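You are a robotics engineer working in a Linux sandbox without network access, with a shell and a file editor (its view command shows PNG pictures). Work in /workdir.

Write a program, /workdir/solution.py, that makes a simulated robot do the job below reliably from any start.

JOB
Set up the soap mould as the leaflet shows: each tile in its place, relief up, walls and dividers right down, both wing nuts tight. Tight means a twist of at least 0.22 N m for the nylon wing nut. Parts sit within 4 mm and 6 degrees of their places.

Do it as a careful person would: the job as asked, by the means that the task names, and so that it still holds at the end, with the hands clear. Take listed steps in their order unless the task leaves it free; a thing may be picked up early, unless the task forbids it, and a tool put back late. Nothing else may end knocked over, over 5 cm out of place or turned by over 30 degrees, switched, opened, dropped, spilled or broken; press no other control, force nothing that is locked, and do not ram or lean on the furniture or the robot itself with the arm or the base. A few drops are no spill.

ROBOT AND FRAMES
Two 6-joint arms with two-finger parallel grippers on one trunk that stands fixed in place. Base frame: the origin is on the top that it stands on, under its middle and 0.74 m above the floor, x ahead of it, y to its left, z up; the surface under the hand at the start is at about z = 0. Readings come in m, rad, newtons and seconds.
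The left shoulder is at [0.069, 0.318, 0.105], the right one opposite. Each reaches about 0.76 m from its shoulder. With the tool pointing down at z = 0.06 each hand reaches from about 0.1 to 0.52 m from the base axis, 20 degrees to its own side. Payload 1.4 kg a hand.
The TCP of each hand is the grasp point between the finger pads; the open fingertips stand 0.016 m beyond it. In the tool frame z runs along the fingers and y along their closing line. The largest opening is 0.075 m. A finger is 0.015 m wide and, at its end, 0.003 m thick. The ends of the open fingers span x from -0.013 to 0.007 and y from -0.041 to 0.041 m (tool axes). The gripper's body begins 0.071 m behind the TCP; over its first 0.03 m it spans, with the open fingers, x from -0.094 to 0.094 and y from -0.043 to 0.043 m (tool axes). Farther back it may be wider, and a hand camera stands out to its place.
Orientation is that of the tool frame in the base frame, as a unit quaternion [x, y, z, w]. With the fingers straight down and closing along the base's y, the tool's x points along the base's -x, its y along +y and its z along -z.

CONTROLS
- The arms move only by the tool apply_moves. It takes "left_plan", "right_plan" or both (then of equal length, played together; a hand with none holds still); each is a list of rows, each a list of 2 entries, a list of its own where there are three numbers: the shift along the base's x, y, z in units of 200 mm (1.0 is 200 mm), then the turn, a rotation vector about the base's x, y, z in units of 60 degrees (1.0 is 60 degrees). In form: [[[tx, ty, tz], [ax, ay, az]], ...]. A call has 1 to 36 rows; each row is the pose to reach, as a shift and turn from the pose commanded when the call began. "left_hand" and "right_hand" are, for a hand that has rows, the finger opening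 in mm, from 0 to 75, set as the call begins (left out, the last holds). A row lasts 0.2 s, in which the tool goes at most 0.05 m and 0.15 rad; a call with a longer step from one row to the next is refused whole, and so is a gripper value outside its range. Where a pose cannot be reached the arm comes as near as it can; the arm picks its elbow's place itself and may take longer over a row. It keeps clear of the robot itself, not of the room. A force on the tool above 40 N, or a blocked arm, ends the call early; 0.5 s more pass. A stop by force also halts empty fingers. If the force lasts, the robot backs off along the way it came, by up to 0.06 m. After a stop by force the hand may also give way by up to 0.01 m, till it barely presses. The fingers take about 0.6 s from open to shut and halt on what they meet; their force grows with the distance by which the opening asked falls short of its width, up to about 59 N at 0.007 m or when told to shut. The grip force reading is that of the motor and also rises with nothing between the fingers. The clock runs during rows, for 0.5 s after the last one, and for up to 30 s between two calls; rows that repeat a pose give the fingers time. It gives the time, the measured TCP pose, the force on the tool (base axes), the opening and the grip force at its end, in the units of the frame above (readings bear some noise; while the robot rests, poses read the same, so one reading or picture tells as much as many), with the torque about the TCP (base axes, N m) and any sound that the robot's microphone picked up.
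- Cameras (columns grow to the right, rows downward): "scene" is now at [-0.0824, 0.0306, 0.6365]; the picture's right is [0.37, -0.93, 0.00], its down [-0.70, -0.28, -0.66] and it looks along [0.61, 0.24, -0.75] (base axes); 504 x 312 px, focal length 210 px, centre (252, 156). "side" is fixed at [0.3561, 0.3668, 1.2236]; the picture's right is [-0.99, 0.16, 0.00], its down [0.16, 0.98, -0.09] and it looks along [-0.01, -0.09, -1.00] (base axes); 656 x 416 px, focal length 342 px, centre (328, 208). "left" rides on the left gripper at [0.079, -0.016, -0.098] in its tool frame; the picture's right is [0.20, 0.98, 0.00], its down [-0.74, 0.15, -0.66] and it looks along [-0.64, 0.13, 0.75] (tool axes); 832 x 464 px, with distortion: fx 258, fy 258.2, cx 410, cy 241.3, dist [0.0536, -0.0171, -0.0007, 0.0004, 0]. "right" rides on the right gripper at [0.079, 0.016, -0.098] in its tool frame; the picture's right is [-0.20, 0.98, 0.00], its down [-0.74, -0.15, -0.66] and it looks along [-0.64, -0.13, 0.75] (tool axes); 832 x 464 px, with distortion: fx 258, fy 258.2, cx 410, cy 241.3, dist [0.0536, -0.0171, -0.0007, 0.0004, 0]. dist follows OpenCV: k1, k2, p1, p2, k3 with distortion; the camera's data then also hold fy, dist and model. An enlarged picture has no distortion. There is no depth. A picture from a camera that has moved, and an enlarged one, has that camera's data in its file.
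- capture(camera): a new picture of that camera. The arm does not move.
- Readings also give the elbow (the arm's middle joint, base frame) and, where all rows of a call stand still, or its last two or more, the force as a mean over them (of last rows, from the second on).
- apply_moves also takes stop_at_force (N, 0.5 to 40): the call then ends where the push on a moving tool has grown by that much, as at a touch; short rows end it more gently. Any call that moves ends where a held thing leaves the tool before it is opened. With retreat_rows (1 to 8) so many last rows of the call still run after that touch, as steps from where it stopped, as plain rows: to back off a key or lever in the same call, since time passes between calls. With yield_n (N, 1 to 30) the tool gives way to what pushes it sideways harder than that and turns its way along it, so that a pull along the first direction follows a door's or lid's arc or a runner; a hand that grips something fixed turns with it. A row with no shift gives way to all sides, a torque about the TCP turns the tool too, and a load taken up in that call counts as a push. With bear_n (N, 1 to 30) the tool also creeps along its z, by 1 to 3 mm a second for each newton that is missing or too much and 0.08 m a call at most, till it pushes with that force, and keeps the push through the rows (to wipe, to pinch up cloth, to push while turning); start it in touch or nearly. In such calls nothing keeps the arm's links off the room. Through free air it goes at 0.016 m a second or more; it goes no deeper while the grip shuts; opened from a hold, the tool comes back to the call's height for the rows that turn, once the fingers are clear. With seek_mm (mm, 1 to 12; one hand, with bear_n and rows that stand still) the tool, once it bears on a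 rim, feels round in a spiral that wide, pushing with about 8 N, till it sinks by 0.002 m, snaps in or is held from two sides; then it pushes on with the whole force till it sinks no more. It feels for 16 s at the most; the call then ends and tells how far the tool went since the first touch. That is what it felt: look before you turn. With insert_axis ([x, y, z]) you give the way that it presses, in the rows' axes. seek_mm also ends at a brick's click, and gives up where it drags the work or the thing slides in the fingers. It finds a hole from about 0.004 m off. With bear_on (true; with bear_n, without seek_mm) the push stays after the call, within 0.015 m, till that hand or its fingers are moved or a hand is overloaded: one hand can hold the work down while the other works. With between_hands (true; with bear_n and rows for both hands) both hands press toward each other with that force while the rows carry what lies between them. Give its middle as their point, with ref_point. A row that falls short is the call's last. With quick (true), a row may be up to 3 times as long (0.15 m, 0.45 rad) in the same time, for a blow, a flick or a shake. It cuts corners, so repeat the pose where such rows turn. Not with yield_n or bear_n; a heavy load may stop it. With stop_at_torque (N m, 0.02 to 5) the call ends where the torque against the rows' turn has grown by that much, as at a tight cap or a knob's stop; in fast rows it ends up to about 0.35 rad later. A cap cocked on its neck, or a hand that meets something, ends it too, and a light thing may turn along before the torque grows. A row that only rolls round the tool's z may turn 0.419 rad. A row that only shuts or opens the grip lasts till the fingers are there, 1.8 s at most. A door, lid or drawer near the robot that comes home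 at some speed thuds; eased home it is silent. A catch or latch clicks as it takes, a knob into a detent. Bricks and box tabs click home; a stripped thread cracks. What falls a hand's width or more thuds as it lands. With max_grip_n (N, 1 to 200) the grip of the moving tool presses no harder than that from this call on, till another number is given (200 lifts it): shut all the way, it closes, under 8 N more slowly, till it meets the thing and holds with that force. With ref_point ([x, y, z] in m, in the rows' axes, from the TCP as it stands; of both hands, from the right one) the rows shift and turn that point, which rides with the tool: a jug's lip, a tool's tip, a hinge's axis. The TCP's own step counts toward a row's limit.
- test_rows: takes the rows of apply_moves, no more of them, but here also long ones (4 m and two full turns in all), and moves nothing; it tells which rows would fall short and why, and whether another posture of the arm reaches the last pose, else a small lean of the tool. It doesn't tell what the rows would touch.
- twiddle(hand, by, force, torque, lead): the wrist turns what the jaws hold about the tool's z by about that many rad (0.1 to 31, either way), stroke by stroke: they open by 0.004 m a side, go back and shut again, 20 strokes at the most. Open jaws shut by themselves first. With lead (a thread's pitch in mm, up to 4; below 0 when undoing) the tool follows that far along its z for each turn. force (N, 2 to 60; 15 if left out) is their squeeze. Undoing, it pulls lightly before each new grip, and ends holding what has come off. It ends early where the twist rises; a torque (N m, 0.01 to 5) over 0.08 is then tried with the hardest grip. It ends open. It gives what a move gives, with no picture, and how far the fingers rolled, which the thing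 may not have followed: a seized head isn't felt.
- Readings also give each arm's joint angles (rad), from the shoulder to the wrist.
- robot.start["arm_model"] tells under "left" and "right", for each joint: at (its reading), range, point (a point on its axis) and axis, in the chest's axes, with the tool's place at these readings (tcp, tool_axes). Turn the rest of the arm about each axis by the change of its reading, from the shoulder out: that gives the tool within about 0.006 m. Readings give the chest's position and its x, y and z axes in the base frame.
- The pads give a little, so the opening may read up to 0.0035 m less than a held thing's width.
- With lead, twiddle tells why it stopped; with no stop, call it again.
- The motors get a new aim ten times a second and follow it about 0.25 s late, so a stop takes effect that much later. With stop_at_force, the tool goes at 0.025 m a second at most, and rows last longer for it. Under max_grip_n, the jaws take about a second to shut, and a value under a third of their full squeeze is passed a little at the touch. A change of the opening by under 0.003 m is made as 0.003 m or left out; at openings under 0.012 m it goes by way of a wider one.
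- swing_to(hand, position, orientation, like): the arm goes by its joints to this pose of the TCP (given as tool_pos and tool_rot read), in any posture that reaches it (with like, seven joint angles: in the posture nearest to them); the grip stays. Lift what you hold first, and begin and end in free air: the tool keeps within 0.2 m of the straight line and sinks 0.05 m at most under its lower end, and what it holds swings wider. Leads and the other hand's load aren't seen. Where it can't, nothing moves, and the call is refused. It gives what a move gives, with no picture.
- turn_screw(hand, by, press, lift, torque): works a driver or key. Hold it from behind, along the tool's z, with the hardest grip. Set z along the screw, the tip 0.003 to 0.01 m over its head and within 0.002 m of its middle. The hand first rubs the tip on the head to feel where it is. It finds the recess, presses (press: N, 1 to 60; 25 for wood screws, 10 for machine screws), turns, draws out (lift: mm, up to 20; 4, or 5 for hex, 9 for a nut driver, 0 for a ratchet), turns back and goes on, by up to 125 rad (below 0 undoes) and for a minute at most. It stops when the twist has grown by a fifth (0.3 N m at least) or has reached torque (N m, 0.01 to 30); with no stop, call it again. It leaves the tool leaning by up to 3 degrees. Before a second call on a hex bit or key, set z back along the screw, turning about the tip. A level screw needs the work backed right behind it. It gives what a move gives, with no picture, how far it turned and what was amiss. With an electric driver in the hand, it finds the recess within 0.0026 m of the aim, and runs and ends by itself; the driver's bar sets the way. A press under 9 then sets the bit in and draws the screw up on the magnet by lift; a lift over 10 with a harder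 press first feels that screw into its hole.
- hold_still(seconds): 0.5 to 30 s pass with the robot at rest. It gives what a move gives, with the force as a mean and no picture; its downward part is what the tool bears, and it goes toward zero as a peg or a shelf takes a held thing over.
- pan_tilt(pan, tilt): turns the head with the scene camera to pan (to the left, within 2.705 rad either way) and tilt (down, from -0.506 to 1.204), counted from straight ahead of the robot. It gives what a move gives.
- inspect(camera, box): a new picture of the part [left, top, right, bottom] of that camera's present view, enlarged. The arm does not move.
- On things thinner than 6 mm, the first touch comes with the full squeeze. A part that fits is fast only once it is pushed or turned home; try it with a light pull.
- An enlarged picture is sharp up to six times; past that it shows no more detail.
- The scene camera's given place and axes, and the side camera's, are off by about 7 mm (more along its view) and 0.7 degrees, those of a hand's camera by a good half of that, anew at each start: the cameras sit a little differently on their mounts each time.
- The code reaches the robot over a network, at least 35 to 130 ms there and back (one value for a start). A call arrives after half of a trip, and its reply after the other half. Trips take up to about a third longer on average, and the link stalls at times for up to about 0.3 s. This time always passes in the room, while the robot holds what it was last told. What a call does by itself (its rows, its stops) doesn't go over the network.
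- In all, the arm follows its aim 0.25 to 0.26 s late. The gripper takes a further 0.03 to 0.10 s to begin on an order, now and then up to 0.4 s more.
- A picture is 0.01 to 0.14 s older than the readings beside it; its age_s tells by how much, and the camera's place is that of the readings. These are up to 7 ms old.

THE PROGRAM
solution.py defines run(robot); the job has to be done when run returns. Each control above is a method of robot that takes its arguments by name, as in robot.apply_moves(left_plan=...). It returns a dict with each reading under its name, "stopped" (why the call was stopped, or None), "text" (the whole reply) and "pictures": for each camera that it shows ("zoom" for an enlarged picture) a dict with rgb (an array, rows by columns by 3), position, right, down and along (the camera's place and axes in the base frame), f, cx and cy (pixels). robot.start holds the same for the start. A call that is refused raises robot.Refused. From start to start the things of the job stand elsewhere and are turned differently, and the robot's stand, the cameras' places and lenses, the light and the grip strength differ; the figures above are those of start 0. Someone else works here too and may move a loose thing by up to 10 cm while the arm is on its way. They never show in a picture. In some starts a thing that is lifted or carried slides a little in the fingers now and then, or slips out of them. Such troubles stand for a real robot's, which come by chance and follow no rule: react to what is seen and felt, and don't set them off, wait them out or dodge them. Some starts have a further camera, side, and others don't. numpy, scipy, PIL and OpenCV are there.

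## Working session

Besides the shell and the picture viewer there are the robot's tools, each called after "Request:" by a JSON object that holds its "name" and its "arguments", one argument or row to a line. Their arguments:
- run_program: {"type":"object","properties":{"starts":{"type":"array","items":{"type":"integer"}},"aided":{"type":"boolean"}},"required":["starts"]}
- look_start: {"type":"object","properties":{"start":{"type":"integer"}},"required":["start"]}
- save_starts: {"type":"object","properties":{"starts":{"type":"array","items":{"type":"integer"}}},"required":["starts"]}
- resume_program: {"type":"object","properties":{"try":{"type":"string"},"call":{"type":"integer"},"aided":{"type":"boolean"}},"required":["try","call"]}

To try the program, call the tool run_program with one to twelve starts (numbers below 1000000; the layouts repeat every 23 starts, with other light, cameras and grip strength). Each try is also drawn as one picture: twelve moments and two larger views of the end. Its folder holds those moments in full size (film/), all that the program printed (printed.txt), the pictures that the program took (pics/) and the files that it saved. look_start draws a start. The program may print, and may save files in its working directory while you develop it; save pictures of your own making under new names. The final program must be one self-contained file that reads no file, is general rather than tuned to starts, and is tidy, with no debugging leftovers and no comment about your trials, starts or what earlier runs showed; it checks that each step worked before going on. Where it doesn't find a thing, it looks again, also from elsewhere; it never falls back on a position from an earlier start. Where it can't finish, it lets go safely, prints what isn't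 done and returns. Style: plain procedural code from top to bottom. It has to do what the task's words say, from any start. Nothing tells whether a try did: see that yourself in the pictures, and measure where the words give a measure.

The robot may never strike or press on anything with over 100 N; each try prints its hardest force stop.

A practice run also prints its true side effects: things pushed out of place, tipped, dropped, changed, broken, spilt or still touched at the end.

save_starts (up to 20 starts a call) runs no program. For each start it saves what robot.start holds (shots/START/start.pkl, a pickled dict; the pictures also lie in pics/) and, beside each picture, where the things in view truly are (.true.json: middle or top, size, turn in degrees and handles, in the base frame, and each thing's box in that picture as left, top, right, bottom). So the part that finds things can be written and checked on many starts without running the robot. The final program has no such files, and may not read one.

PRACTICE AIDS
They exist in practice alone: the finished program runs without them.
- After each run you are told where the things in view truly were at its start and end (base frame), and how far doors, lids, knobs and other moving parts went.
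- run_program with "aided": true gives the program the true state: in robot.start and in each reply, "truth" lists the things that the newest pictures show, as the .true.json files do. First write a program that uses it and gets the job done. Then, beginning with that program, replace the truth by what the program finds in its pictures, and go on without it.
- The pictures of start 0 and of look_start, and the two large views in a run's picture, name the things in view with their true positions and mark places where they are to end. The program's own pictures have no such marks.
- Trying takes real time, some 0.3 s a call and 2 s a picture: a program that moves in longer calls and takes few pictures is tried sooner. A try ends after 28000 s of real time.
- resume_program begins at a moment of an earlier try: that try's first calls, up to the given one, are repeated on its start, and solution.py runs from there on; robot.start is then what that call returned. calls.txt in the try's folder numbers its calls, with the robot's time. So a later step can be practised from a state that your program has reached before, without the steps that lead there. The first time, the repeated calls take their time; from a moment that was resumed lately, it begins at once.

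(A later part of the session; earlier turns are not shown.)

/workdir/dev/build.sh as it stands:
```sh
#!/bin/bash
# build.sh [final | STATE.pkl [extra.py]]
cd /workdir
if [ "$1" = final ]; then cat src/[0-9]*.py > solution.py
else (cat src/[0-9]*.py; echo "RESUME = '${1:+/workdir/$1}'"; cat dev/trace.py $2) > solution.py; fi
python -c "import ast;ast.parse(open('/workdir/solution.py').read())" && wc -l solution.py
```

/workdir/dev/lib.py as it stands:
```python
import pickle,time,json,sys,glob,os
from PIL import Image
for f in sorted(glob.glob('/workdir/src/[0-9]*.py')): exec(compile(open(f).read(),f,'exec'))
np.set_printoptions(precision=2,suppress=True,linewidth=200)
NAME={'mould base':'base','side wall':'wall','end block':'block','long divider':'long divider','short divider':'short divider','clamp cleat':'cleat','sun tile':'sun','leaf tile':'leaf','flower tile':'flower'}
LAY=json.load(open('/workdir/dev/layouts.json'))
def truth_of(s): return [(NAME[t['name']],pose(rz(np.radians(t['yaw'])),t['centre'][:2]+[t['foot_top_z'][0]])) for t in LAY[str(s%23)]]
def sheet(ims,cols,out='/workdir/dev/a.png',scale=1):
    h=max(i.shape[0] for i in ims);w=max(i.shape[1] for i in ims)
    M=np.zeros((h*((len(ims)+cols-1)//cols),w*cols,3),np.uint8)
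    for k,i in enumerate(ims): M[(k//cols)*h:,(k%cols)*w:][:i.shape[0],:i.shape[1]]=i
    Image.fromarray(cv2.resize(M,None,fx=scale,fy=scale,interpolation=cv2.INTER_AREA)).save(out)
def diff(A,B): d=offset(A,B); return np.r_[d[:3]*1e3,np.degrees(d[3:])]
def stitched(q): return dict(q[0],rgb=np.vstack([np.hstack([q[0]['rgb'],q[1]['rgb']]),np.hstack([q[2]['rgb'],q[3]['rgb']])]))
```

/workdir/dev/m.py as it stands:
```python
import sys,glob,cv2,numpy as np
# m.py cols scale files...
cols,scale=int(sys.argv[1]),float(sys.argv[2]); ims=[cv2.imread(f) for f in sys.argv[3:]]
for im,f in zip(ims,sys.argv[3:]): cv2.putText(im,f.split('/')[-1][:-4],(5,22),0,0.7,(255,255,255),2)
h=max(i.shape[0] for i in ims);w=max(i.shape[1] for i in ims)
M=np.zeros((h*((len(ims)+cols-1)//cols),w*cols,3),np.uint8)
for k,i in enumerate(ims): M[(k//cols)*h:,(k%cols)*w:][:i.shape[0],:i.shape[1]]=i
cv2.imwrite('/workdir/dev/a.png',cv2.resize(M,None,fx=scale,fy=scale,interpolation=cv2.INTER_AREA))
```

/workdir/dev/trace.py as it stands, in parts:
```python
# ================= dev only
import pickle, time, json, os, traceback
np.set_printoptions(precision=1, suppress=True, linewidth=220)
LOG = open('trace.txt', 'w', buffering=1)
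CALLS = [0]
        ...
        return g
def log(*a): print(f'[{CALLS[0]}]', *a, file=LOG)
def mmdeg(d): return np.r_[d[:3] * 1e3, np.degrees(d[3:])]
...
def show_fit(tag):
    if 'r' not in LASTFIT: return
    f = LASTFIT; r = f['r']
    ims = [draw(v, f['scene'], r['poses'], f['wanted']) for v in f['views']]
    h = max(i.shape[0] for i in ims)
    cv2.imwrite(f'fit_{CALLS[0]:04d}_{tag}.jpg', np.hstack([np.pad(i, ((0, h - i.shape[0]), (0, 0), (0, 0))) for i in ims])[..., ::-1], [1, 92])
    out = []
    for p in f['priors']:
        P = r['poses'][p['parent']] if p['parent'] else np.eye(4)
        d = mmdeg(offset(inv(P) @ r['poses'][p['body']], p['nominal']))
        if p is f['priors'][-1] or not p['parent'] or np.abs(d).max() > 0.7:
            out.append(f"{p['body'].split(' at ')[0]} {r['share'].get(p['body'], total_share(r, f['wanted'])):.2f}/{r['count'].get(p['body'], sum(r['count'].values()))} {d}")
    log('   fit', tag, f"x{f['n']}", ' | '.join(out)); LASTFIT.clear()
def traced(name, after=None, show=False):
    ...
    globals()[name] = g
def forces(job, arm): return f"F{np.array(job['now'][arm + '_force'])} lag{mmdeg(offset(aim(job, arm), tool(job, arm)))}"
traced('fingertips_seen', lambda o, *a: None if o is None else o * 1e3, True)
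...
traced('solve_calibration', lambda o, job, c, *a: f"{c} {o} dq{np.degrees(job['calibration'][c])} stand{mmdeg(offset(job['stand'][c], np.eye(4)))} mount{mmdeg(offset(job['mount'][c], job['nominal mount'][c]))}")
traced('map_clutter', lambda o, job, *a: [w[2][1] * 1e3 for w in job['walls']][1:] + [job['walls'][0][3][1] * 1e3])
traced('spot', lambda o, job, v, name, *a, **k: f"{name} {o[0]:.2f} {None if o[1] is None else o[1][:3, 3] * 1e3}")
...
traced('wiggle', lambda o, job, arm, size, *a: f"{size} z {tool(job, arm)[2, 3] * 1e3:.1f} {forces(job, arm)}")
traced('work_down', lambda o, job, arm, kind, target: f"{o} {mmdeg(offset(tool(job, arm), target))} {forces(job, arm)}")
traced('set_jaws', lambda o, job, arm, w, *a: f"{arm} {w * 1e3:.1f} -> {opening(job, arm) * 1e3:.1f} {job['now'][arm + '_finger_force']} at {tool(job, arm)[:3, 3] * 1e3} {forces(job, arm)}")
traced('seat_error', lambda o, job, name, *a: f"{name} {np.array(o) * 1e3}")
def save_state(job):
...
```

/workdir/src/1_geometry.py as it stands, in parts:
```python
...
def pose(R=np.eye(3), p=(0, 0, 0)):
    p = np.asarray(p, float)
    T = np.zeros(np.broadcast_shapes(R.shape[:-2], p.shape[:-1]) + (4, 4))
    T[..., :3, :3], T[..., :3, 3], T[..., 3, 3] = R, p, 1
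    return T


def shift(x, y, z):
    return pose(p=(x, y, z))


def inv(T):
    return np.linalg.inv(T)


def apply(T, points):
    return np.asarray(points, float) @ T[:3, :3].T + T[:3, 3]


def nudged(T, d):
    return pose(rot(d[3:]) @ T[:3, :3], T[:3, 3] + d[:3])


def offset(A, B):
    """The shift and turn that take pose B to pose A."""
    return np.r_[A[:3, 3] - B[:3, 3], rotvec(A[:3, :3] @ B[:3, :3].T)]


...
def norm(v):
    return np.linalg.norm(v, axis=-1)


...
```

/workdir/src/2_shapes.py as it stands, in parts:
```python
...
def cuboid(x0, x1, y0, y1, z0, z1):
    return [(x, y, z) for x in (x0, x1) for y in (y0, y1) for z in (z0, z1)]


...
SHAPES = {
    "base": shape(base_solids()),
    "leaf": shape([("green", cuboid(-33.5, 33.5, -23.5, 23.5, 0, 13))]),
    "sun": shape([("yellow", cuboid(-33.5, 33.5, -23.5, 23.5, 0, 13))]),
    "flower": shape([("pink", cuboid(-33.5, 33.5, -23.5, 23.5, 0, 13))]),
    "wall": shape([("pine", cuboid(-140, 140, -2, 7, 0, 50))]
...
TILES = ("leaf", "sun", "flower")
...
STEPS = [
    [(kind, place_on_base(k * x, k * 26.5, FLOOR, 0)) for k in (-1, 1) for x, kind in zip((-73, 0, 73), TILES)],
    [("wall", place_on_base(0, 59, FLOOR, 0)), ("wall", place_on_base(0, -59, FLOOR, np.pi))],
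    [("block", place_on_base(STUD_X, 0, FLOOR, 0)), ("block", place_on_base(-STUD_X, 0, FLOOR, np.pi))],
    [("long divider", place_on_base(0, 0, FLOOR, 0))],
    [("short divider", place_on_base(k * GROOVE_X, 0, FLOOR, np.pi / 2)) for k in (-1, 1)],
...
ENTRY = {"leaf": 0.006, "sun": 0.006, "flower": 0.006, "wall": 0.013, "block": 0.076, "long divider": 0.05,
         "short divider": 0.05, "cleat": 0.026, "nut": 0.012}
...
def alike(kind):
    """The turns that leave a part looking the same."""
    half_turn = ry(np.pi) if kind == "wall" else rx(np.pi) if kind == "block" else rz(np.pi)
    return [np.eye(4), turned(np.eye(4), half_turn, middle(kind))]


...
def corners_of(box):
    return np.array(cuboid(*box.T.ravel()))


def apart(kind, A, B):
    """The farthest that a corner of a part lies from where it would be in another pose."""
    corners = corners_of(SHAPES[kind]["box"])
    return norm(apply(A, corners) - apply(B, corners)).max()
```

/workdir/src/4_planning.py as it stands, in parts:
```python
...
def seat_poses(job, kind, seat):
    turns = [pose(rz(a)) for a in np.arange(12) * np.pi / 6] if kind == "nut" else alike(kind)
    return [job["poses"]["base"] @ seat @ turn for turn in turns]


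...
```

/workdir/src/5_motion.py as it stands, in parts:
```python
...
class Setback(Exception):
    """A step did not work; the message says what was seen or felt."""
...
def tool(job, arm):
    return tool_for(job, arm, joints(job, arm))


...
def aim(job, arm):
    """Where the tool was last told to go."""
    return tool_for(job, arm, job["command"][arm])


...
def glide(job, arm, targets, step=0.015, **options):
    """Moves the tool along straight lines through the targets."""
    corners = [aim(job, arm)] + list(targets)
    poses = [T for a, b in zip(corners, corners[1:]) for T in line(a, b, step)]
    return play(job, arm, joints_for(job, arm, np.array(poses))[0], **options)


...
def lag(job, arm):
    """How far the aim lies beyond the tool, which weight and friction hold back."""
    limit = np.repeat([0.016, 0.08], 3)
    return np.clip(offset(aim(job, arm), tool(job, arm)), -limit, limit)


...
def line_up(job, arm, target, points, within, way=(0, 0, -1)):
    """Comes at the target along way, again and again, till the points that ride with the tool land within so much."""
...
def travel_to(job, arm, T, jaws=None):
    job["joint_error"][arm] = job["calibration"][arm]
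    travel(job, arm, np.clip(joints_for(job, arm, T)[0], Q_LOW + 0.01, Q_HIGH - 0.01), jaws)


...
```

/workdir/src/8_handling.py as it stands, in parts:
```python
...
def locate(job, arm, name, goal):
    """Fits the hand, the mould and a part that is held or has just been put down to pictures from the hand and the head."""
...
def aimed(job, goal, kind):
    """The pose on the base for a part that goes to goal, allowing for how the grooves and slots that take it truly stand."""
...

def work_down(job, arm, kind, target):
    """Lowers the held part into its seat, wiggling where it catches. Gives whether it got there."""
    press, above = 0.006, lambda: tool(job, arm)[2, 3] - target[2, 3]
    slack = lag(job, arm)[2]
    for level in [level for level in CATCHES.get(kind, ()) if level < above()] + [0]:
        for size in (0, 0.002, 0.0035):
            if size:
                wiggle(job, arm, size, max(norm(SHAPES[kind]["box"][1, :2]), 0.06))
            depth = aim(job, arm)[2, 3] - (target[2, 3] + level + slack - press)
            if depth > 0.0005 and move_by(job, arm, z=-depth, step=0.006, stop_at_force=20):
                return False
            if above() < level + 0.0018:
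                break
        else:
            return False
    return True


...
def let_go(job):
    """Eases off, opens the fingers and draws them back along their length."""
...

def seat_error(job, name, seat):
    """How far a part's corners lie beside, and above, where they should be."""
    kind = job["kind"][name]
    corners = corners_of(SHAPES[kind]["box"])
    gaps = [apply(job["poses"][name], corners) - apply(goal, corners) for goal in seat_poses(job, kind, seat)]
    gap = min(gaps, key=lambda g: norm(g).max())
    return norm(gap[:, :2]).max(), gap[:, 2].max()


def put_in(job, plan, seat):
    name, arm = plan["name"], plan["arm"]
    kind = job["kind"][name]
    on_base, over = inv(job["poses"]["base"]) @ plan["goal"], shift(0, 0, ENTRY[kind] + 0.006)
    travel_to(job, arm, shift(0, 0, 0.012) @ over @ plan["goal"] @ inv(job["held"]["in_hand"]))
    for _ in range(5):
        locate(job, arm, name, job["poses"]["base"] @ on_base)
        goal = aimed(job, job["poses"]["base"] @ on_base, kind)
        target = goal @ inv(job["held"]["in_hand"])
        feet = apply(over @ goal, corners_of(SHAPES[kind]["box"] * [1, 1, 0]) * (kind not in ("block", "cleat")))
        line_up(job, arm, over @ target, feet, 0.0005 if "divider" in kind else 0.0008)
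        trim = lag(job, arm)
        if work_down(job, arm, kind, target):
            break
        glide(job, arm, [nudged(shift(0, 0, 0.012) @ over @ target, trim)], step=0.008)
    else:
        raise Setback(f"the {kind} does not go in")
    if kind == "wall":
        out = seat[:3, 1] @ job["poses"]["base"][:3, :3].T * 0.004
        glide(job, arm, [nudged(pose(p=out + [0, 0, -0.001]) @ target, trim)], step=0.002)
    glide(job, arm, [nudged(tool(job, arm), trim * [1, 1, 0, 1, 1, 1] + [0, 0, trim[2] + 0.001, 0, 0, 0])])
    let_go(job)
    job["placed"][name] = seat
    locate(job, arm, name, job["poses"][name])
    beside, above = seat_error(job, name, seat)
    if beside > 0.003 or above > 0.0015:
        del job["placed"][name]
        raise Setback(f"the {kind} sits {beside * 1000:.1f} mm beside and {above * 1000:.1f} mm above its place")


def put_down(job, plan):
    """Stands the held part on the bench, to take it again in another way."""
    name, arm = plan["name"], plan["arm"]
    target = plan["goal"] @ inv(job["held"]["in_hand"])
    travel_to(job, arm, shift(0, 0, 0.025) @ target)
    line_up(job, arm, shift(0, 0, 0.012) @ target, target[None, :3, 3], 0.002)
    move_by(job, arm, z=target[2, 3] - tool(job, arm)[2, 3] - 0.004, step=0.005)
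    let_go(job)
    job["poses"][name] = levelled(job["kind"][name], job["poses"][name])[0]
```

```bash
cd /workdir && grep -v "spot\|set_jaws" runs/013_start25/trace.txt | awk '/solve_cal/{c++; if(c!=10&&c<20)next} {print}' | cut -c1-210 | sed 's/  */ /g' | head -135
```

```text
[27] map_clutter [np.float64(624.0000000000014), np.float64(-679.9999999999998)]
[27] map_clutter [np.float64(616.0000000000014), np.float64(-684.0)]
[31] fit fingertips_seen x1 camera 0.89/296 [ 5.4 -1.1 -2.8 -0.3 0.1 -0.2]
[31] fingertips_seen [ -1.6 -12.5 144.1]
[34] fit landmark_view x1 left 0.89/836 [-2. -0.2 -3. -0.5 -0.3 0.8]
[36] fit landmark_view x1 left 0.84/735 [ 1. 1.9 0.7 -0. 0.2 -0.2]
[38] fit landmark_view x1 left 0.86/901 [0.4 0.4 0.4 0. 0.5 0.1]
[40] fit landmark_view x1 left 0.83/1147 [-0.4 -0. -1.2 -0.2 0. 0.1]
[42] fit landmark_view x1 left 0.85/434 [-0.1 0.1 -0.9 -0. -0.2 -0.2]
[44] fit landmark_view x1 left 0.86/424 [-0.4 -0.2 1.2 0.2 -0. 0.1]
[46] fit landmark_view x1 left 0.86/294 [-2.5 2.9 1.2 -0.1 -0.3 0.4]
[48] fit landmark_view x1 left 0.82/320 [-0.3 0.4 -1.6 0.1 0.1 0.1]
[50] fit landmark_view x1 left 0.78/528 [ 0.1 0.2 0.1 -0. 0.1 -0.1]
[50] solve_calibration left [2.3 1.6 1.2 2.3 3. 1.9 2.7 1.9 1.6] dq[-0.1 0.8 0.2 -3.3 0.1 1.8] stand[-17.6 3.1 4.2 -0.2 -0.8 0.5] mount[ 5.1 -1. -2.5 -0.4 -0.1 -0.1]
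[54] fit fingertips_seen x1 camera 0.85/296 [ 1.8 0.8 -2.6 -0.4 0.2 -0. ]
[54] fingertips_seen [ -1.9 -13.9 141.5]
[57] fit landmark_view x1 right 0.88/1029 [ 0.6 0.7 0.9 -0.4 0.4 0.3]
[59] fit landmark_view x1 right 0.85/956 [ 0.2 1.6 0.1 -0.2 0.1 -0.2]
[61] fit landmark_view x1 right 0.81/1122 [ 1.7 -0.6 -0.8 0.2 0.1 0.1]
[63] fit landmark_view x1 right 0.86/1171 [ 0.7 -1.2 -0.2 0.2 0.1 0.1]
[65] fit landmark_view x1 right 0.86/176 [-0.5 -0.1 -3. -0.2 -0.4 0. ]
[67] fit landmark_view x1 right 0.82/151 [ 0.7 -0. 1. -0.1 0.5 -0. ]
[70] fit landmark_view x1 right 0.80/379 [-0.1 0.9 -1.3 0.1 -0.1 -0.1]
[72] fit landmark_view x1 right 0.90/330 [ 3.6 -0.4 -1.5 0.2 0.2 0.2]
[74] fit landmark_view x1 right 0.84/245 [-0.3 -1.2 0.2 0.1 -0.2 -0.2]
[74] solve_calibration right [1.6 2. 2.1 1.5 2.3 2.1 1.6 2.1 2.1] dq[ 0.4 1.2 -0.1 -1.7 0.1 -0.8] stand[-9.5 3.6 3.5 0. -0.9 -0.1] mount[ 0.7 0.4 -2.8 -0.5 0.3 -0.1]
[74] solve_calibration left [1.7 1. 1.3 1.8 2. 1.3 1.8 1.9 1. ] dq[-0.1 0.6 0.1 -3.2 0.1 1.8] stand[-16.4 2.8 1. -0. -1. 0.5] mount[ 4.9 -1.1 -2.6 -0.4 -0.1 -0.1]
[74] solve_calibration right [1.3 1.6 1.7 1.1 1.7 1.6 1.6 1.6 1.6] dq[ 0.4 1. 0.2 -1.9 0.1 -0.8] stand[-9.1 3.9 2.3 -0. -1. -0.1] mount[ 0.9 0.3 -2.7 -0.6 0.3 -0. ]
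[74] solve_calibration head [0.5 2.6 3.3 0.7] dq[-0. -0. -0. -0. 0. 0.] stand[-3.4 -2.7 -0.7 -0.3 -0.2 -0. ] mount[ 1.6 2.5 0.7 0.5 -0.5 0.4]
[74] ==== next_move t=143 real=94
[74] plan_move sun 1 right g284 seat 1 cost 1.8 hops 1
[76] fit sight x1 right 0.89/205 [-0. 0. -0. 0. -0. -0.] | sun 1 0.93/205 [ 0.4 -0.1 0. -0. 0. 0.1]
[78] line_up [ 0.1 0.5 0. 0.1 -0.4 0.2] F[0.4 0.5 1. ] lag[-1.3 0.9 -2.5 0.2 0.5 0.1]
[86] fit locate x1 right 0.78/1377 [-1.2 0. -0.3 0. 0.1 -0.3] | head 0.78/1377 [ 0.4 0. -0.1 0. -0.1 0. ] | base 0.80/1201 [ 0.1 -0.5 0. -0. -0. -0. ] | sun 1 0.70/176 [ 0.2 -0.1 0.1 0. 0.9
[87] line_up [-0.3 0. 0.6 0. -0.4 0.6] F[ 0.4 -1.1 0.4] lag[ 0.3 -0.8 -4.1 -0.5 0.6 0.2]
[88] work_down True [ 0.4 -0.4 -1.3 -0.2 -0.3 0.5] F[-1.2 -0.9 5.7] lag[-0.4 -0.4 -8.8 -0.3 0.5 0.3]
[93] fit locate x1 right 0.79/1434 [-1.2 0.8 -0.5 -0.1 -0.2 0.3] | head 0.79/1434 [ 0.3 -0.2 0. 0. -0. -0. ] | base 0.78/1266 [-0.1 -0.8 0. -0. 0. -0.2] | sun 1 0.96/168 [ 1.6 -0.4 0. -0.2 -0.5
[93] seat_error sun 1 [ 0.8 -0.9]
[93] ==== next_move t=179 real=116
[93] plan_move flower 1 right g284 seat 4 cost 1.8 hops 1
[96] fit sight x1 right 0.93/203 [-0. 0. 1.1 0. 0.1 -0. ] | flower 1 0.98/203 [ 0.3 -0.1 -0. -0. -0. 0.1]
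[98] line_up [-0.4 0.7 -2.4 -0. 0.5 -0.3] F[-0.2 -0.1 0.4] lag[-1.2 -1.8 -2.1 -0.3 0.1 -0.2]
[104] fit locate x1 right 0.88/1171 [ 0.2 -0.7 -0.8 0. -0. -0.1] | head 0.88/1171 [-0.1 0.2 0.1 0. 0. 0. ] | base 0.87/949 [-1. 1.3 0. -0. 0. 0.2] | sun 1 0.93/43 [-1. -0. 0.2 -0.2 0. 
[107] line_up [ 0.3 -0.2 0.4 -0.2 -0. -0.1] F[ 0.1 -0.2 -0.4] lag[-1.1 -0.5 -3.6 -0.2 0.4 0.2]
[108] work_down True [-0. 0. -0.9 -0.3 0.1 0. ] F[0.4 0.8 7.6] lag[-0.8 -0.7 -8.7 -0.1 0.3 0.1]
[113] fit locate x1 right 0.88/1261 [ 0.3 0. -0.3 0. -0.2 -0. ] | head 0.88/1261 [-0.1 -0. 0.1 0. 0. 0. ] | base 0.88/1057 [-0.1 -0.6 -0. -0. 0. 0. ] | flower 1 0.96/159 [-0.1 0.2 -0.2 -0.3 
[113] seat_error flower 1 [ 0.6 -0.7]
[113] ==== next_move t=212 real=138
[113] plan_move flower 2 right g2 seat 1 cost 1.9 hops 1
[115] fit sight x1 right 0.94/205 [-0. 0. 1.3 0.1 -0. -0. ] | flower 2 0.99/205 [ 0.1 -0.2 -0. -0. 0. 0. ]
[116] line_up [-0.1 -0.6 2.7 -0.1 -0.2 -0.3] F[-0.2 0.6 0.1] lag[-0.8 -0.3 -5.6 0.3 0.9 0.4]
[123] fit locate x1 right 0.81/1407 [-1.3 -0. -0.1 0.1 0. -0.1] | head 0.81/1407 [ 0.4 0. -0.1 0. -0. 0. ] | base 0.79/1151 [ 1.1 0. 0. -0. -0. -0. ] | flower 2 0.96/176 [ 0.2 -0.2 0.2 0.3 
[128] line_up [ 0.2 0.1 -2. -0.1 0.1 -0. ] F[1.1 1.3 0.2] lag[ 0.5 -2.2 -0.3 -0.3 -0.2 -0.2]
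[129] work_down True [ 0.2 -0.2 -1.2 0.3 -0.2 0. ] F[-1. -1. 4.3] lag[ 0.6 -1.9 -5. -0.7 0.2 -0.2]
[134] fit locate x1 right 0.83/1568 [-1.1 0.5 -0.3 0. -0.1 0.1] | head 0.83/1568 [ 0.3 -0.1 -0.1 -0. -0. -0. ] | base 0.82/1230 [-0.3 -0.6 0. -0. -0. -0.1] | flower 2 0.92/180 [ 1.1 -0. -0.1 0.4 
[134] seat_error flower 2 [ 0.9 -0.8]
[134] ==== next_move t=249 real=163
[134] plan_move leaf 1 right g2 seat 0 cost 2.0 hops 1
[137] fit sight x1 right 0.94/203 [ 0. 0. 1.3 -0.1 0. -0. ] | leaf 1 0.99/203 [-0.4 -0.3 -0. 0. -0. 0.1]
[138] line_up [ 0.5 -0.3 -0.7 -0.2 0.1 0.3] F[0.5 0.7 0. ] lag[-0.8 0.4 -3.8 0.7 0.3 -0.6]
[144] fit locate x1 right 0.86/1203 [-0.3 -0.3 -0.2 0.1 -0.1 -0.1] | head 0.86/1203 [ 0.1 0.1 -0.1 0. -0. 0. ] | base 0.83/870 [-0.4 0.9 0. -0.1 0. 0. ] | flower 1 0.94/139 [-0.1 0.4 0.1 -0.8 
[146] line_up [ 0.1 0.3 -0.5 -0. -0.2 0.4] F[0.1 0.8 0. ] lag[-0.6 -2.4 -4.3 -0.6 0.3 0.2]
[147] work_down True [ 0.1 -0.3 -1.2 0. 0.1 0.3] F[1.2 0.3 4.8] lag[-0.6 -1.8 -9.1 -0.6 0.1 0.3]
[152] fit locate x1 right 0.83/1315 [ 0.4 -0.1 -0.4 0.1 -0.1 -0.1] | head 0.83/1315 [-0.1 0. -0.2 0. 0. 0. ] | base 0.83/877 [-0.7 -0.5 0. -0.1 0. 0.1] | leaf 1 0.96/178 [ 0.1 -0.1 0.1 0.1 0.
[152] seat_error leaf 1 [ 0.8 -0.7]
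[152] ==== next_move t=286 real=184
[152] plan_move sun 2 right g560 seat 1 cost 2.4 hops 1
[154] fit sight x1 right 0.76/204 [-0. -0. 1.4 0.3 -0.2 -0. ] | sun 2 0.79/204 [ 0.1 0.2 -0. -0.1 0. 0.1]
[157] line_up [-0.5 -0.6 1.3 0.2 -0.4 -0.1] F[0.9 0.5 0.1] lag[ 0.1 -0.2 -3.1 -0.2 0.5 0.2]
[165] fit locate x2 right 0.89/1367 [-0.3 -0.5 -0.5 0.2 -0.1 -0.1] | head 0.89/1367 [ 0.1 0.1 -0.2 0. 0. 0. ] | base 0.91/780 [ 0.6 0.3 0. -0.1 0. 0.2] | flower 2 0.93/41 [-0.9 0.1 0.3 -0.2 -0
[167] line_up [ 0.1 -0.5 -2.9 -0.5 0.1 -0.1] F[0.6 0.7 1.2] lag[-0.2 -1.2 -1. -0.2 -0.3 0.2]
[168] work_down True [ 0.1 -0.2 -0.2 -0.2 -0.3 -0.1] F[ 0.9 -0.6 5.4] lag[-0.2 -1.5 -6.8 -0.4 0.1 0.1]
[173] fit locate x1 right 0.92/1519 [ 0. -0.6 -0.5 0. -0. 0.1] | head 0.92/1519 [-0. 0.2 -0.1 0. 0. 0. ] | base 0.91/928 [-0.2 -0. 0. -0. 0. -0. ] | sun 2 0.94/156 [ 0.3 0.3 -0.7 -0. -0.2
[173] seat_error sun 2 [ 0.6 -0.4]
[173] ==== next_move t=317 real=204
[173] plan_move leaf 2 right g554 seat 0 cost 3.1 hops 1
[175] fit sight x1 right 0.74/203 [-0. -0. 1.3 0.2 -0.5 0. ] | leaf 2 0.78/203 [ 0.4 0.2 -0. -0. 0.1 -0. ]
[177] line_up [ 1.6 0.1 -1.4 0. -0.1 0.1] F[-1.3 -0.7 0.9] lag[-1.2 -0.9 -4. 0.1 0.6 0.2]
[183] fit locate x2 right 0.87/1515 [-0.5 -0.4 -0.3 0.1 -0. -0. ] | head 0.87/1515 [ 0.1 0.1 -0.3 0. 0. 0. ] | base 0.88/880 [ 0.1 0.1 0. -0.1 -0. -0. ] | flower 2 0.94/156 [-0.2 -0.2 -0.2 0.5 
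[185] line_up [ 0.2 0.4 -0.7 0.3 -0.2 -0.1] F[0.7 0. 0.6] lag[ 0.4 -1.3 -2.6 -0.9 0. -0.2]
[186] work_down True [ 0.1 0.2 -0.7 -0.1 -0.1 -0. ] F[-0.7 -1. 6.6] lag[ 0.5 -1. -7.8 -0.5 -0.1 -0.3]
[191] fit locate x1 right 0.92/1508 [-0.3 -0.3 -0.3 -0.1 -0.1 0. ] | head 0.92/1508 [ 0.1 0.1 -0.2 0. 0. 0. ] | base 0.91/918 [-0.2 -0.2 0. -0. -0. -0. ] | leaf 2 0.97/148 [ 0.3 0.4 -0.1 -0.1 -0.
[191] seat_error leaf 2 [ 0.6 -0.3]
[191] ==== next_move t=342 real=221
[191] plan_move wall 1 left g123 seat 1 cost 1.1 hops 1
[194] fit sight x1 left 0.91/205 [-0. 0. 0.7 0.1 0.1 -0. ] | wall 1 0.96/205 [ 0.4 -0. -0. -0. -0. 0. ]
[196] line_up [ 0.8 -0.4 0.1 -0. -0.1 0.1] F[0.6 0.5 1.4] lag[-2.9 -1.4 -5.8 0.2 0.8 -0. ]
[202] fit locate x2 left 0.84/1439 [-0. 0. 0.6 0.2 -0.1 -0.1] | head 0.84/1439 [ 0. 0. 0. -0. 0. 0.] | base 0.87/584 [ 0.1 -0.8 -0. -0. 0. -0. ] | flower 1 0.70/123 [-1.8 0.2 0.1 -0.2 0.1 -0.
[204] line_up [ 0.5 -0.2 1.1 -0.1 -0.2 0. ] F[ 0. -0.3 0. ] lag[-2.5 -0. -3.9 0.3 0.8 0.3]
[206] work_down True [ 0.7 -0.1 -0.8 -0.3 -0.3 0. ] F[ 1.6 -2.4 6.4] lag[-2.7 -0.1 -9.1 0.5 0.9 0.3]
[212] fit locate x2 left 0.83/1633 [-0.4 -0.4 -1.5 -0.4 -0.2 -0.1] | head 0.83/1633 [ 0.1 0.1 -0.3 0.1 -0. 0. ] | base 0.81/753 [0.2 1. 0. 0. 0.1 0. ] | leaf 1 0.85/123 [ 0.1 -0. 1.1 1.1 -0. -0.3]
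[212] seat_error wall 1 [0.8 0.1]
[212] ==== next_move t=370 real=240
[212] plan_move wall 2 right g115 seat 0 cost 2.2 hops 1
[216] fit sight x1 right 0.80/226 [ 0. -0. 1.3 0.1 -0.1 -0. ] | wall 2 0.83/226 [-0.2 0.2 -0. -0. 0. 0.1]
[221] line_up [ 0.9 0.9 -0.5 -0.2 -0.1 -0.1] F[1.1 2.6 2. ] lag[ 2. -1.8 5.5 0.6 -0.4 0.1]
[230] fit locate x1 right 0.83/1288 [ 1. -0.1 -0.7 -0.1 -0. 0.1] | head 0.83/1288 [-0.3 0. 0.4 0. -0. -0. ] | base 0.81/252 [-0.2 -0.7 -0. -0.1 0.1 -0.1] | flower 1 0.97/101 [ 2.3 -0.1 -0. 0.2 -
[232] line_up [-0.2 0.1 -0.2 0.1 -0.1 -0.1] F[-0.6 1.1 0.6] lag[-1.1 0.3 -0.9 0.2 1. -0.5]
[234] work_down True [ 0.7 0.8 -1. 0.6 -0.2 -0.2] F[-0.5 -1.2 5.2] lag[-1.9 -0.4 -5.9 -0.2 1.1 -0.3]
[240] fit locate x1 right 0.84/1516 [ 0.2 0.1 -0.5 0. -0.1 -0. ] | head 0.84/1516 [-0.1 -0. 0.1 0. -0. 0. ] | base 0.80/432 [ 0.1 -0.2 0. -0. 0. 0.1] | wall 2 0.95/224 [ 0. -0.5 -0. 0.1 0.
[240] seat_error wall 2 [ 2.5 -0. ]
[240] ==== next_move t=421 real=268
[240] plan_move block 1 right g511 seat 0 cost 2.4 hops 1
[242] fit sight x1 right 0.91/209 [ 0. -0. -0.9 0. 0.1 -0. ] | block 1 0.95/209 [-0. 0. 0. -0. -0. 0.1]
[244] line_up [ 0.6 -0.6 0.5 -0.2 0.1 -0.5] F[-0.8 -0.1 0.4] lag[-1.1 0. -1.9 -0. 0.4 -0. ]
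[251] fit locate x2 right 0.86/1832 [ 0.1 0.8 -0.6 0.2 -0.1 -0.1] | head 0.86/1832 [-0. -0.2 -0.4 0. -0. -0. ] | base 0.87/877 [ 0.1 0.5 0. -0.2 0.2 0.1] | wall 1 0.93/157 [ 0.2 -0.5 0.3 -0.8 0.
[253] line_up [ 0.7 -0.2 0.3 -0.2 0.3 0.2] F[ 0.2 0.2 -0.2] lag[-0.4 -0.6 -1.3 -0.3 0.5 0.1]
[256] wiggle 0.002 z 104.7 F[ 0.4 -1.1 4.2] lag[-0.3 -1.9 -9.7 -1.3 0.7 -0.1]
[257] wiggle 0.0035 z 104.4 F[-0.8 -0.6 5.6] lag[-0. -1.9 -9.4 -1.4 0.7 -0.6]
[257] work_down False [ 0.3 1.1 48.1 0.9 0. 0.9] F[-0.8 -0.6 5.6] lag[-0. -1.9 -9.4 -1.4 0.7 -0.6]
[260] fit locate x1 right 0.85/1831 [-0.3 0.3 -0.3 0.2 -0. 0. ] | head 0.85/1831 [ 0.1 -0.1 -0.4 0. -0. -0. ] | base 0.83/911 [-0. 1.2 0. -0.1 0.2 -0.9] | block 1 0.72/202 [ 2.4 0.2 -0. -0.3 4
[263] line_up [-0.4 0.8 -1.1 0. -0. -0.2] F[0.5 1.7 0.8] lag[ 0.7 -2.2 4.3 0.5 -0.5 0.1]
[266] wiggle 0.002 z 106.5 F[0.8 0.8 3.3] lag[ 0.8 -1.8 -5.7 -0.9 0.2 -0. ]
[267] wiggle 0.0035 z 106.3 F[-0.7 -0.2 2.9] lag[ 0.6 -1.6 -5.5 -0.8 0.2 0.1]
[267] work_down False [-0.3 0.1 49.8 1.4 -0.8 -0.1] F[-0.7 -0.2 2.9] lag[ 0.6 -1.6 -5.5 -0.8 0.2 0.1]
[270] fit locate x2 right 0.86/1771 [-0.7 -0. 0.7 -0.6 0.2 0. ] | head 0.86/1771 [ 0.2 0. -0.1 0. -0. -0. ] | base 0.87/860 [-0.1 0.1 -0. 0.1 -0. 0.1] | wall 2 0.96/235 [-0. 0.1 0.9 0.3 0.
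[271] line_up [-0.1 0.9 -2. -1.1 0.3 0. ] F[-0.2 1.4 0.4] lag[ 1.2 -1. 3.6 0.8 -0.1 0.2]
[274] wiggle 0.002 z 105.6 F[0.3 2.6 5.6] lag[ 1. -1.1 -6. -0.6 -0.1 0. ]
[275] wiggle 0.0035 z 105.5 F[-0.1 -0.2 2.7] lag[ 1.9 -1.7 -5.9 -0.8 0.2 0.2]
[275] work_down False [-0.7 1.5 49.5 0.5 -0. 0. ] F[-0.1 -0.2 2.7] lag[ 1.9 -1.7 -5.9 -0.8 0.2 0.2]
[278] fit locate x1 right 0.84/1737 [-0.5 -0.1 -0.2 -0.2 0.2 0. ] | head 0.84/1737 [ 0.1 0. -0.1 0. -0. 0. ] | base 0.82/818 [-0.4 -0.1 0. 0. -0.1 0. ] | block 1 0.71/185 [ 1.8 0. -0.7 0.1 3
[280] line_up [ 0.1 0.1 0.1 -0. 0.2 0.2] F[0.8 2.2 0.2] lag[ 0.7 -1.5 2.5 0.7 -0.7 -0.2]
[283] wiggle 0.002 z 105.2 F[-1. -0.1 4.5] lag[ 1.3 -2.6 -7.2 -1. 0.2 -0. ]
[284] wiggle 0.0035 z 105.1 F[-0.4 -1.1 3.3] lag[ 1.5 -2.7 -7.1 -1.3 0. 0. ]
[284] work_down False [-0.7 1.3 49.6 2. -0.5 -0. ] F[-0.4 -1.1 3.3] lag[ 1.5 -2.7 -7.1 -1.3 0. 0. ]
[287] fit locate x1 right 0.80/1456 [ 0.2 0.1 0.2 -0.1 -0. 0.1] | head 0.80/1456 [-0. -0. -0.1 0.1 -0. -0. ] | base 0.70/564 [ 0. 1. -0. -0.2 0. 0. ] | wall 2 0.96/246 [-0. 1. -0.1 0.1 -0.
[289] line_up [ 0. -0.7 -1.3 -0.3 -0.2 -0.1] F[0.8 1.3 0.5] lag[ 0.8 -0.2 3.8 0.9 -0.1 -0.1]
[291] wiggle 0.002 z 133.5 F[ 0.6 -0.9 4.7] lag[ 0.9 0.7 -8.7 -0.9 0.3 0.1]
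[292] wiggle 0.0035 z 122.6 F[-0.5 0.4 -0.7] lag[ 1.1 0. 2.2 0.4 -0.2 0.3]
[296] wiggle 0.002 z 57.9 F[-0.2 1.2 3.7] lag[ 2.3 -0.3 -5.1 -0. -0.2 -0.3]
[297] wiggle 0.0035 z 58.0 F[-0.1 1.2 4.8] lag[ 1.3 0.1 -5.2 -0.3 0. 0.2]
[297] work_down False [-0.5 -1.1 3. 0.8 -0.4 -0.3] F[-0.1 1.2 4.8] lag[ 1.3 0.1 -5.2 -0.3 0. 0.2]
[298] Traceback (most recent call last):
 File "solution.py", line 1669, in work
 next_move(job, seats)
```

```bash
cd /workdir && cat > dev/st.py <<'E'
exec(open('dev/lib.py').read())
for f in sys.argv[1:]:
    J=pickle.load(open(f,'rb')); seats=[s for step in STEPS for _,s in step]
    for n,i in J['placed'].items():
        T=inv(J['poses']['base'])@J['poses'][n]; k=J['kind'][n]
        T=min([T@a for a in alike(k)],key=lambda A:apart(k,A,seats[i])); print(n,(seats[i][:3,3]*1e3).round(),diff(T,seats[i]).round(1))
E
python dev/st.py runs/013_start25/state_0240.pkl; sed -n '/^\[23[2-9]\]/p' runs/013_start25/trace.txt | cut -c1-200; cd runs/013_start25;  python ../../dev/m.py 1 1 fit_0240* fit_0260*
```

```text
sun 1 [  0. -26.  18.] [-0.6 -0.6 -1.  -0.2  0.2 -0.1]
flower 1 [73. 26. 18.] [ 0.1 -0.  -0.6 -0.1 -0.1 -0.3]
flower 2 [-73. -26.  18.] [-0.8 -0.1 -1.1  0.5  0.1 -0.1]
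leaf 1 [ 73. -26.  18.] [-0.1  0.2 -0.3  1.1 -0.9  0. ]
sun 2 [ 0. 26. 18.] [-0.4  0.2 -0.8 -0.1  0.5  0. ]
leaf 2 [-73.  26.  18.] [-0.5  0.4 -0.6  0.   0.2  0.2]
wall 1 [  0. -59.  18.] [ 0.1  1.4 -0.8  1.4 -0.5  0.4]
wall 2 [ 0. 59. 18.] [-0.3 -1.8 -0.4 -0.4  0.2 -0.3]
[232] line_up [-0.2  0.1 -0.2  0.1 -0.1 -0.1] F[-0.6  1.1  0.6] lag[-1.1  0.3 -0.9  0.2  1.  -0.5]
[234] work_down True [ 0.7  0.8 -1.   0.6 -0.2 -0.2] F[-0.5 -1.2  5.2] lag[-1.9 -0.4 -5.9 -0.2  1.1 -0.3]
[237] set_jaws right 32.0 -> 31.7 0.0 at [ 226.7 -108.1   63.2] F[-0.7  0.3  1. ] lag[-0.9 -0.2 -0.   0.2  1.  -0.5]
```

View /workdir/dev/a.png

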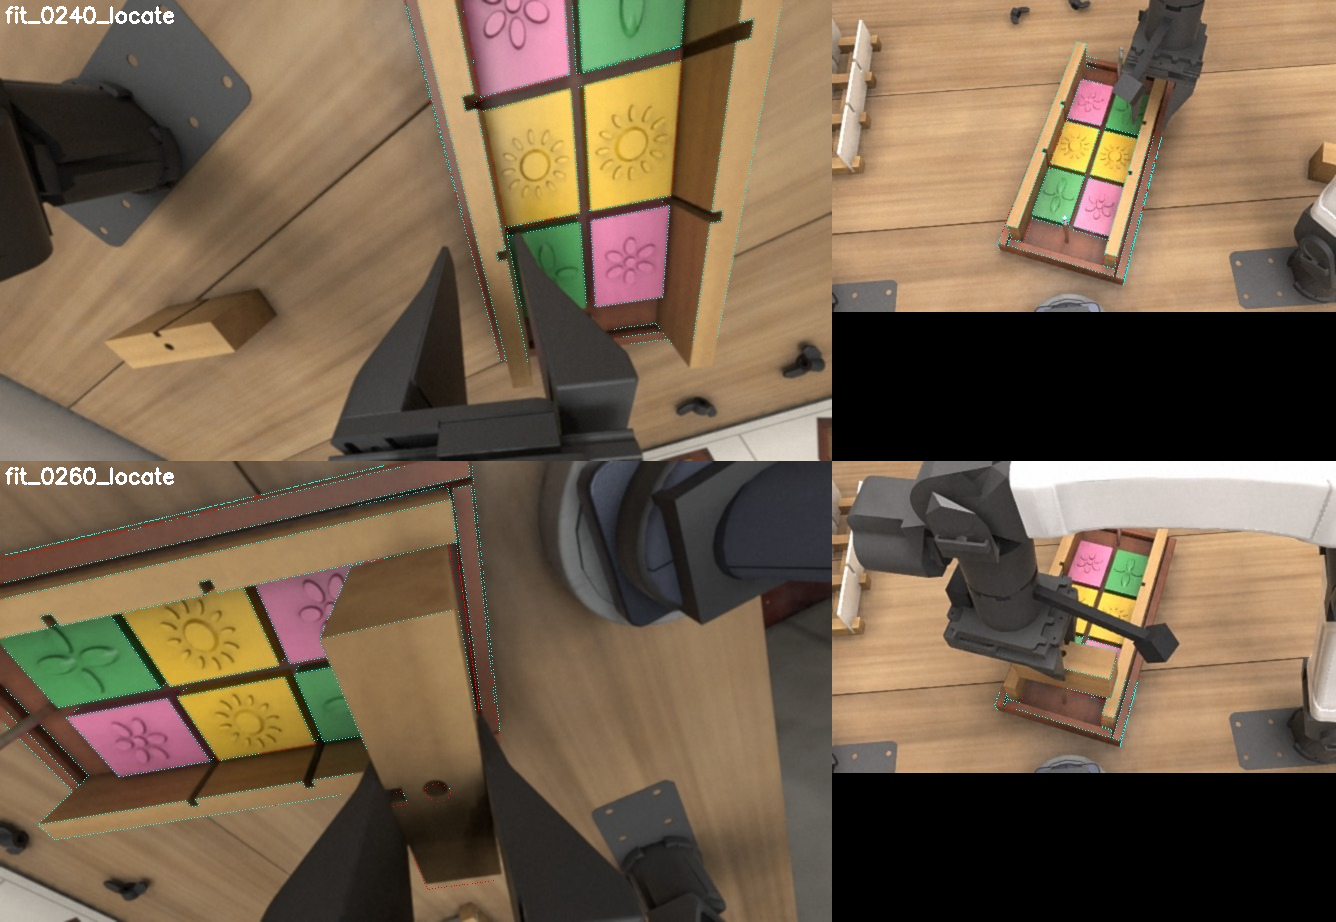

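```bash
cd /workdir && python - <<'E'
s=open('src/2_shapes.py').read()
s=s.replace('cuboid(-33.5, 33.5, -23.5, 23.5, 0, 13))','cuboid(-33.5, 33.5, -23.5, 23.5, 0, 12.3))')
open('src/2_shapes.py','w').write(s)
s=open('src/8_handling.py').read()
a=s.index('def seat_error'); b=s.index('def put_down')
s=s[:a]+'''def seat_error(job, name, seat):
    """How far a part's corners lie beside, and above, where they should be."""
    kind = job["kind"][name]
    corners = corners_of(SHAPES[kind]["box"])
    gaps = [apply(job["poses"][name], corners) - apply(goal, corners) for goal in seat_poses(job, kind, seat)]
    gap = min(gaps, key=lambda g: norm(g).max())
    return norm(gap[:, :2]).max(), gap[:, 2].max()


def work_in(job, arm, name, on_base, seat):
    """Brings the held part from over its seat right down into it. Gives the tool's pose there and its lag in free air."""
    kind = job["kind"][name]
    for attempt in range(8):
        locate(job, arm, name, job["poses"]["base"] @ on_base)
        goal = aimed(job, job["poses"]["base"] @ on_base, kind)
        target, height = goal @ inv(job["held"]["in_hand"]), seat_error(job, name, seat)[1]
        if attempt and height < 0.0012:
            return target, trim
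        over = shift(0, 0, min(height + 0.006, ENTRY[kind] + 0.006))
        if not attempt or height > ENTRY[kind] - 0.004:
            feet = apply(over @ goal, corners_of(SHAPES[kind]["box"] * [1, 1, 0]) * (kind not in ("block", "cleat")))
            if attempt:
                glide(job, arm, [nudged(shift(0, 0, 0.006) @ over @ tool_level(job, arm, target), trim), nudged(over @ target, trim)], step=0.006)
            line_up(job, arm, over @ target, feet, 0.0005 if "divider" in kind else 0.0008)
            trim = lag(job, arm)
        else:
            glide(job, arm, [nudged(shift(0, 0, 0.004) @ over @ target, trim)], step=0.004)
        if work_down(job, arm, kind, target, trim) and kind in TILES:
            return target, trim
    raise Setback(f"the {kind} does not go in")


def tool_level(job, arm, target):
    return pose(tool(job, arm)[:3, :3], np.r_[tool(job, arm)[:2, 3], target[2, 3]])


def put_in(job, plan, seat):
    name, arm = plan["name"], plan["arm"]
    kind = job["kind"][name]
    travel_to(job, arm, shift(0, 0, ENTRY[kind] + 0.018) @ plan["goal"] @ inv(job["held"]["in_hand"]))
    target, trim = work_in(job, arm, name, inv(job["poses"]["base"]) @ plan["goal"], seat)
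    if kind == "wall":
        out = job["poses"]["base"][:3, :3] @ seat[:3, 1]
        moves = [(0, 0.007), (0.004, 0.007), (0.004, -0.005), (0.0007, -0.005)]
        glide(job, arm, [nudged(pose(p=out * side + [0, 0, up]) @ target, trim) for side, up in moves], step=0.003)
    glide(job, arm, [nudged(tool(job, arm), trim + [0, 0, 0.001, 0, 0, 0])])
    let_go(job)
    job["placed"][name] = seat
    locate(job, arm, name, job["poses"][name])
    beside, above = seat_error(job, name, seat)
    if beside > 0.003 or above > 0.0015:
        del job["placed"][name]
        raise Setback(f"the {kind} sits {beside * 1000:.1f} mm beside and {above * 1000:.1f} mm above its place")


'''+s[b:]
s=s.replace('''def work_down(job, arm, kind, target):''','''def work_down(job, arm, kind, target, trim):''').replace('''    slack = lag(job, arm)[2]
''','').replace('level + slack - press','level + trim[2] - press')
open('src/8_handling.py','w').write(s)
s=open('dev/trace.py').read()
s=s.replace("lambda o, job, arm, kind, target:","lambda o, job, arm, kind, target, *a:")
s=s.replace('''traced('seat_error', lambda o, job, name, *a: f"{name} {np.array(o) * 1e3}")''','''def rel(job, name, seat):
    k = job['kind'][name]; T = inv(job['poses']['base']) @ job['poses'][name]
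    return mmdeg(offset(min([T @ a for a in alike(k)], key=lambda A: apart(k, A, seat)), seat))
traced('seat_error', lambda o, job, name, seat: f"{name} {np.array(o) * 1e3} {rel(job, name, seat)}")''')
s=s.replace("""        if p is f['priors'][-1] or not p['parent'] or np.abs(d).max() > 0.7:""","""        if p is f['priors'][-1] or p is f['priors'][0] or np.abs(d).max() > 2:""")
s=s.replace("def log(*a): print(f'[{CALLS[0]}]', *a, file=LOG)","def log(*a): print(re.sub(r'\\[ ', '[', re.sub(r'(?<![0-9])-0\\.(?![0-9])', '0.', re.sub(' +', ' ', ' '.join(map(str, (CALLS[0],) + a))))), file=LOG)").replace("import pickle, time,","import re, pickle, time,")
s=s.replace('''return f"F{np.array(job['now'][arm + '_force'])} lag{mmdeg(offset(aim(job, arm), tool(job, arm)))}"''','''return f"F{np.array(job['now'][arm + '_force']).round().astype(int)}"''')
s=s.replace("[w[2][1] * 1e3 for w in job['walls']][1:] + [job['walls'][0][3][1] * 1e3]","np.array([job['walls'][1][2][1], job['walls'][0][3][1]]) * 1e3")
open('dev/trace.py','w').write(s)
E
dev/build.sh runs/013_start25/state_0191.pkl
```

```text
1797 solution.py
```

Request:
{"name": "resume_program", "arguments": {
  "try": "013_start25",
  "call": 191
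}}

```text
start 25: the program ran to its end; ended at 449 s after 65 calls; force stops 0; side effects: mould side1 is still touched; picture: runs/014_start25/film.png
truly, at the start (base frame, m): mould base middle [0.234, -0.049, 0.047], turned 159.0 degrees; flower tile middle [0.346, -0.232, 0.007], turned 176.0 degrees; sun tile middle [0.51, -0.32, 0.007], turned 21.0 degrees; leaf tile middle [0.326, -0.542, 0.007], turned -146.0 degrees; leaf tile middle [0.476, -0.223, 0.007], turned -1.0 degrees; sun tile middle [0.244, -0.232, 0.007], turned 173.0 degrees; flower tile middle [0.41, -0.413, 0.007], turned -35.0 degrees; long divider middle [0.356, 0.271, 0.03], turned 0.0 degrees; side wall middle [0.376, 0.128, 0.025], turned -4.0 degrees; end block middle [0.18, -0.379, 0.025], turned -21.0 degrees; short divider middle [0.286, 0.319, 0.03], turned 0.0 degrees; clamp cleat middle [0.171, 0.406, 0.012], turned -59.0 degrees; side wall middle [0.365, 0.202, 0.025], turned -11.0 degrees; end block middle [0.53, -0.533, 0.025], turned 20.0 degrees; short divider middle [0.426, 0.319, 0.03], turned 0.0 degrees; clamp cleat middle [0.374, 0.416, 0.012], turned -82.0 degrees
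truly, at the end (base frame, m): mould base middle [0.233, -0.05, 0.047], turned 159.0 degrees; flower tile middle [0.155, -0.048, 0.025], turned 159.0 degrees; sun tile middle [0.223, -0.074, 0.025], turned -21.0 degrees; leaf tile middle [0.175, 0.001, 0.025], turned -21.0 degrees; leaf tile middle [0.291, -0.101, 0.025], turned -21.0 degrees; sun tile middle [0.243, -0.025, 0.025], turned -21.0 degrees; flower tile middle [0.311, -0.051, 0.025], turned 159.0 degrees; long divider middle [0.356, 0.271, 0.03], turned 0.0 degrees; side wall middle [0.376, 0.128, 0.025], turned -4.0 degrees; end block middle [0.18, -0.379, 0.025], turned -21.0 degrees; short divider middle [0.286, 0.319, 0.03], turned 0.0 degrees; clamp cleat middle [0.171, 0.406, 0.012], turned -59.0 degrees; side wall middle [0.251, 0.005, 0.048], turned -21.0 degrees; end block middle [0.53, -0.533, 0.025], turned 20.0 degrees; short divider middle [0.426, 0.319, 0.03], turned 0.0 degrees; clamp cleat middle [0.374, 0.416, 0.012], turned -82.0 degrees
the wall does not go in
, line 1687, in work
    recover(job)
    ~~~~~~~^^^^^
  File "solution.py", line 1665, in recover
    raise Setback("stop")
<run_path>.Setback: stop
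```

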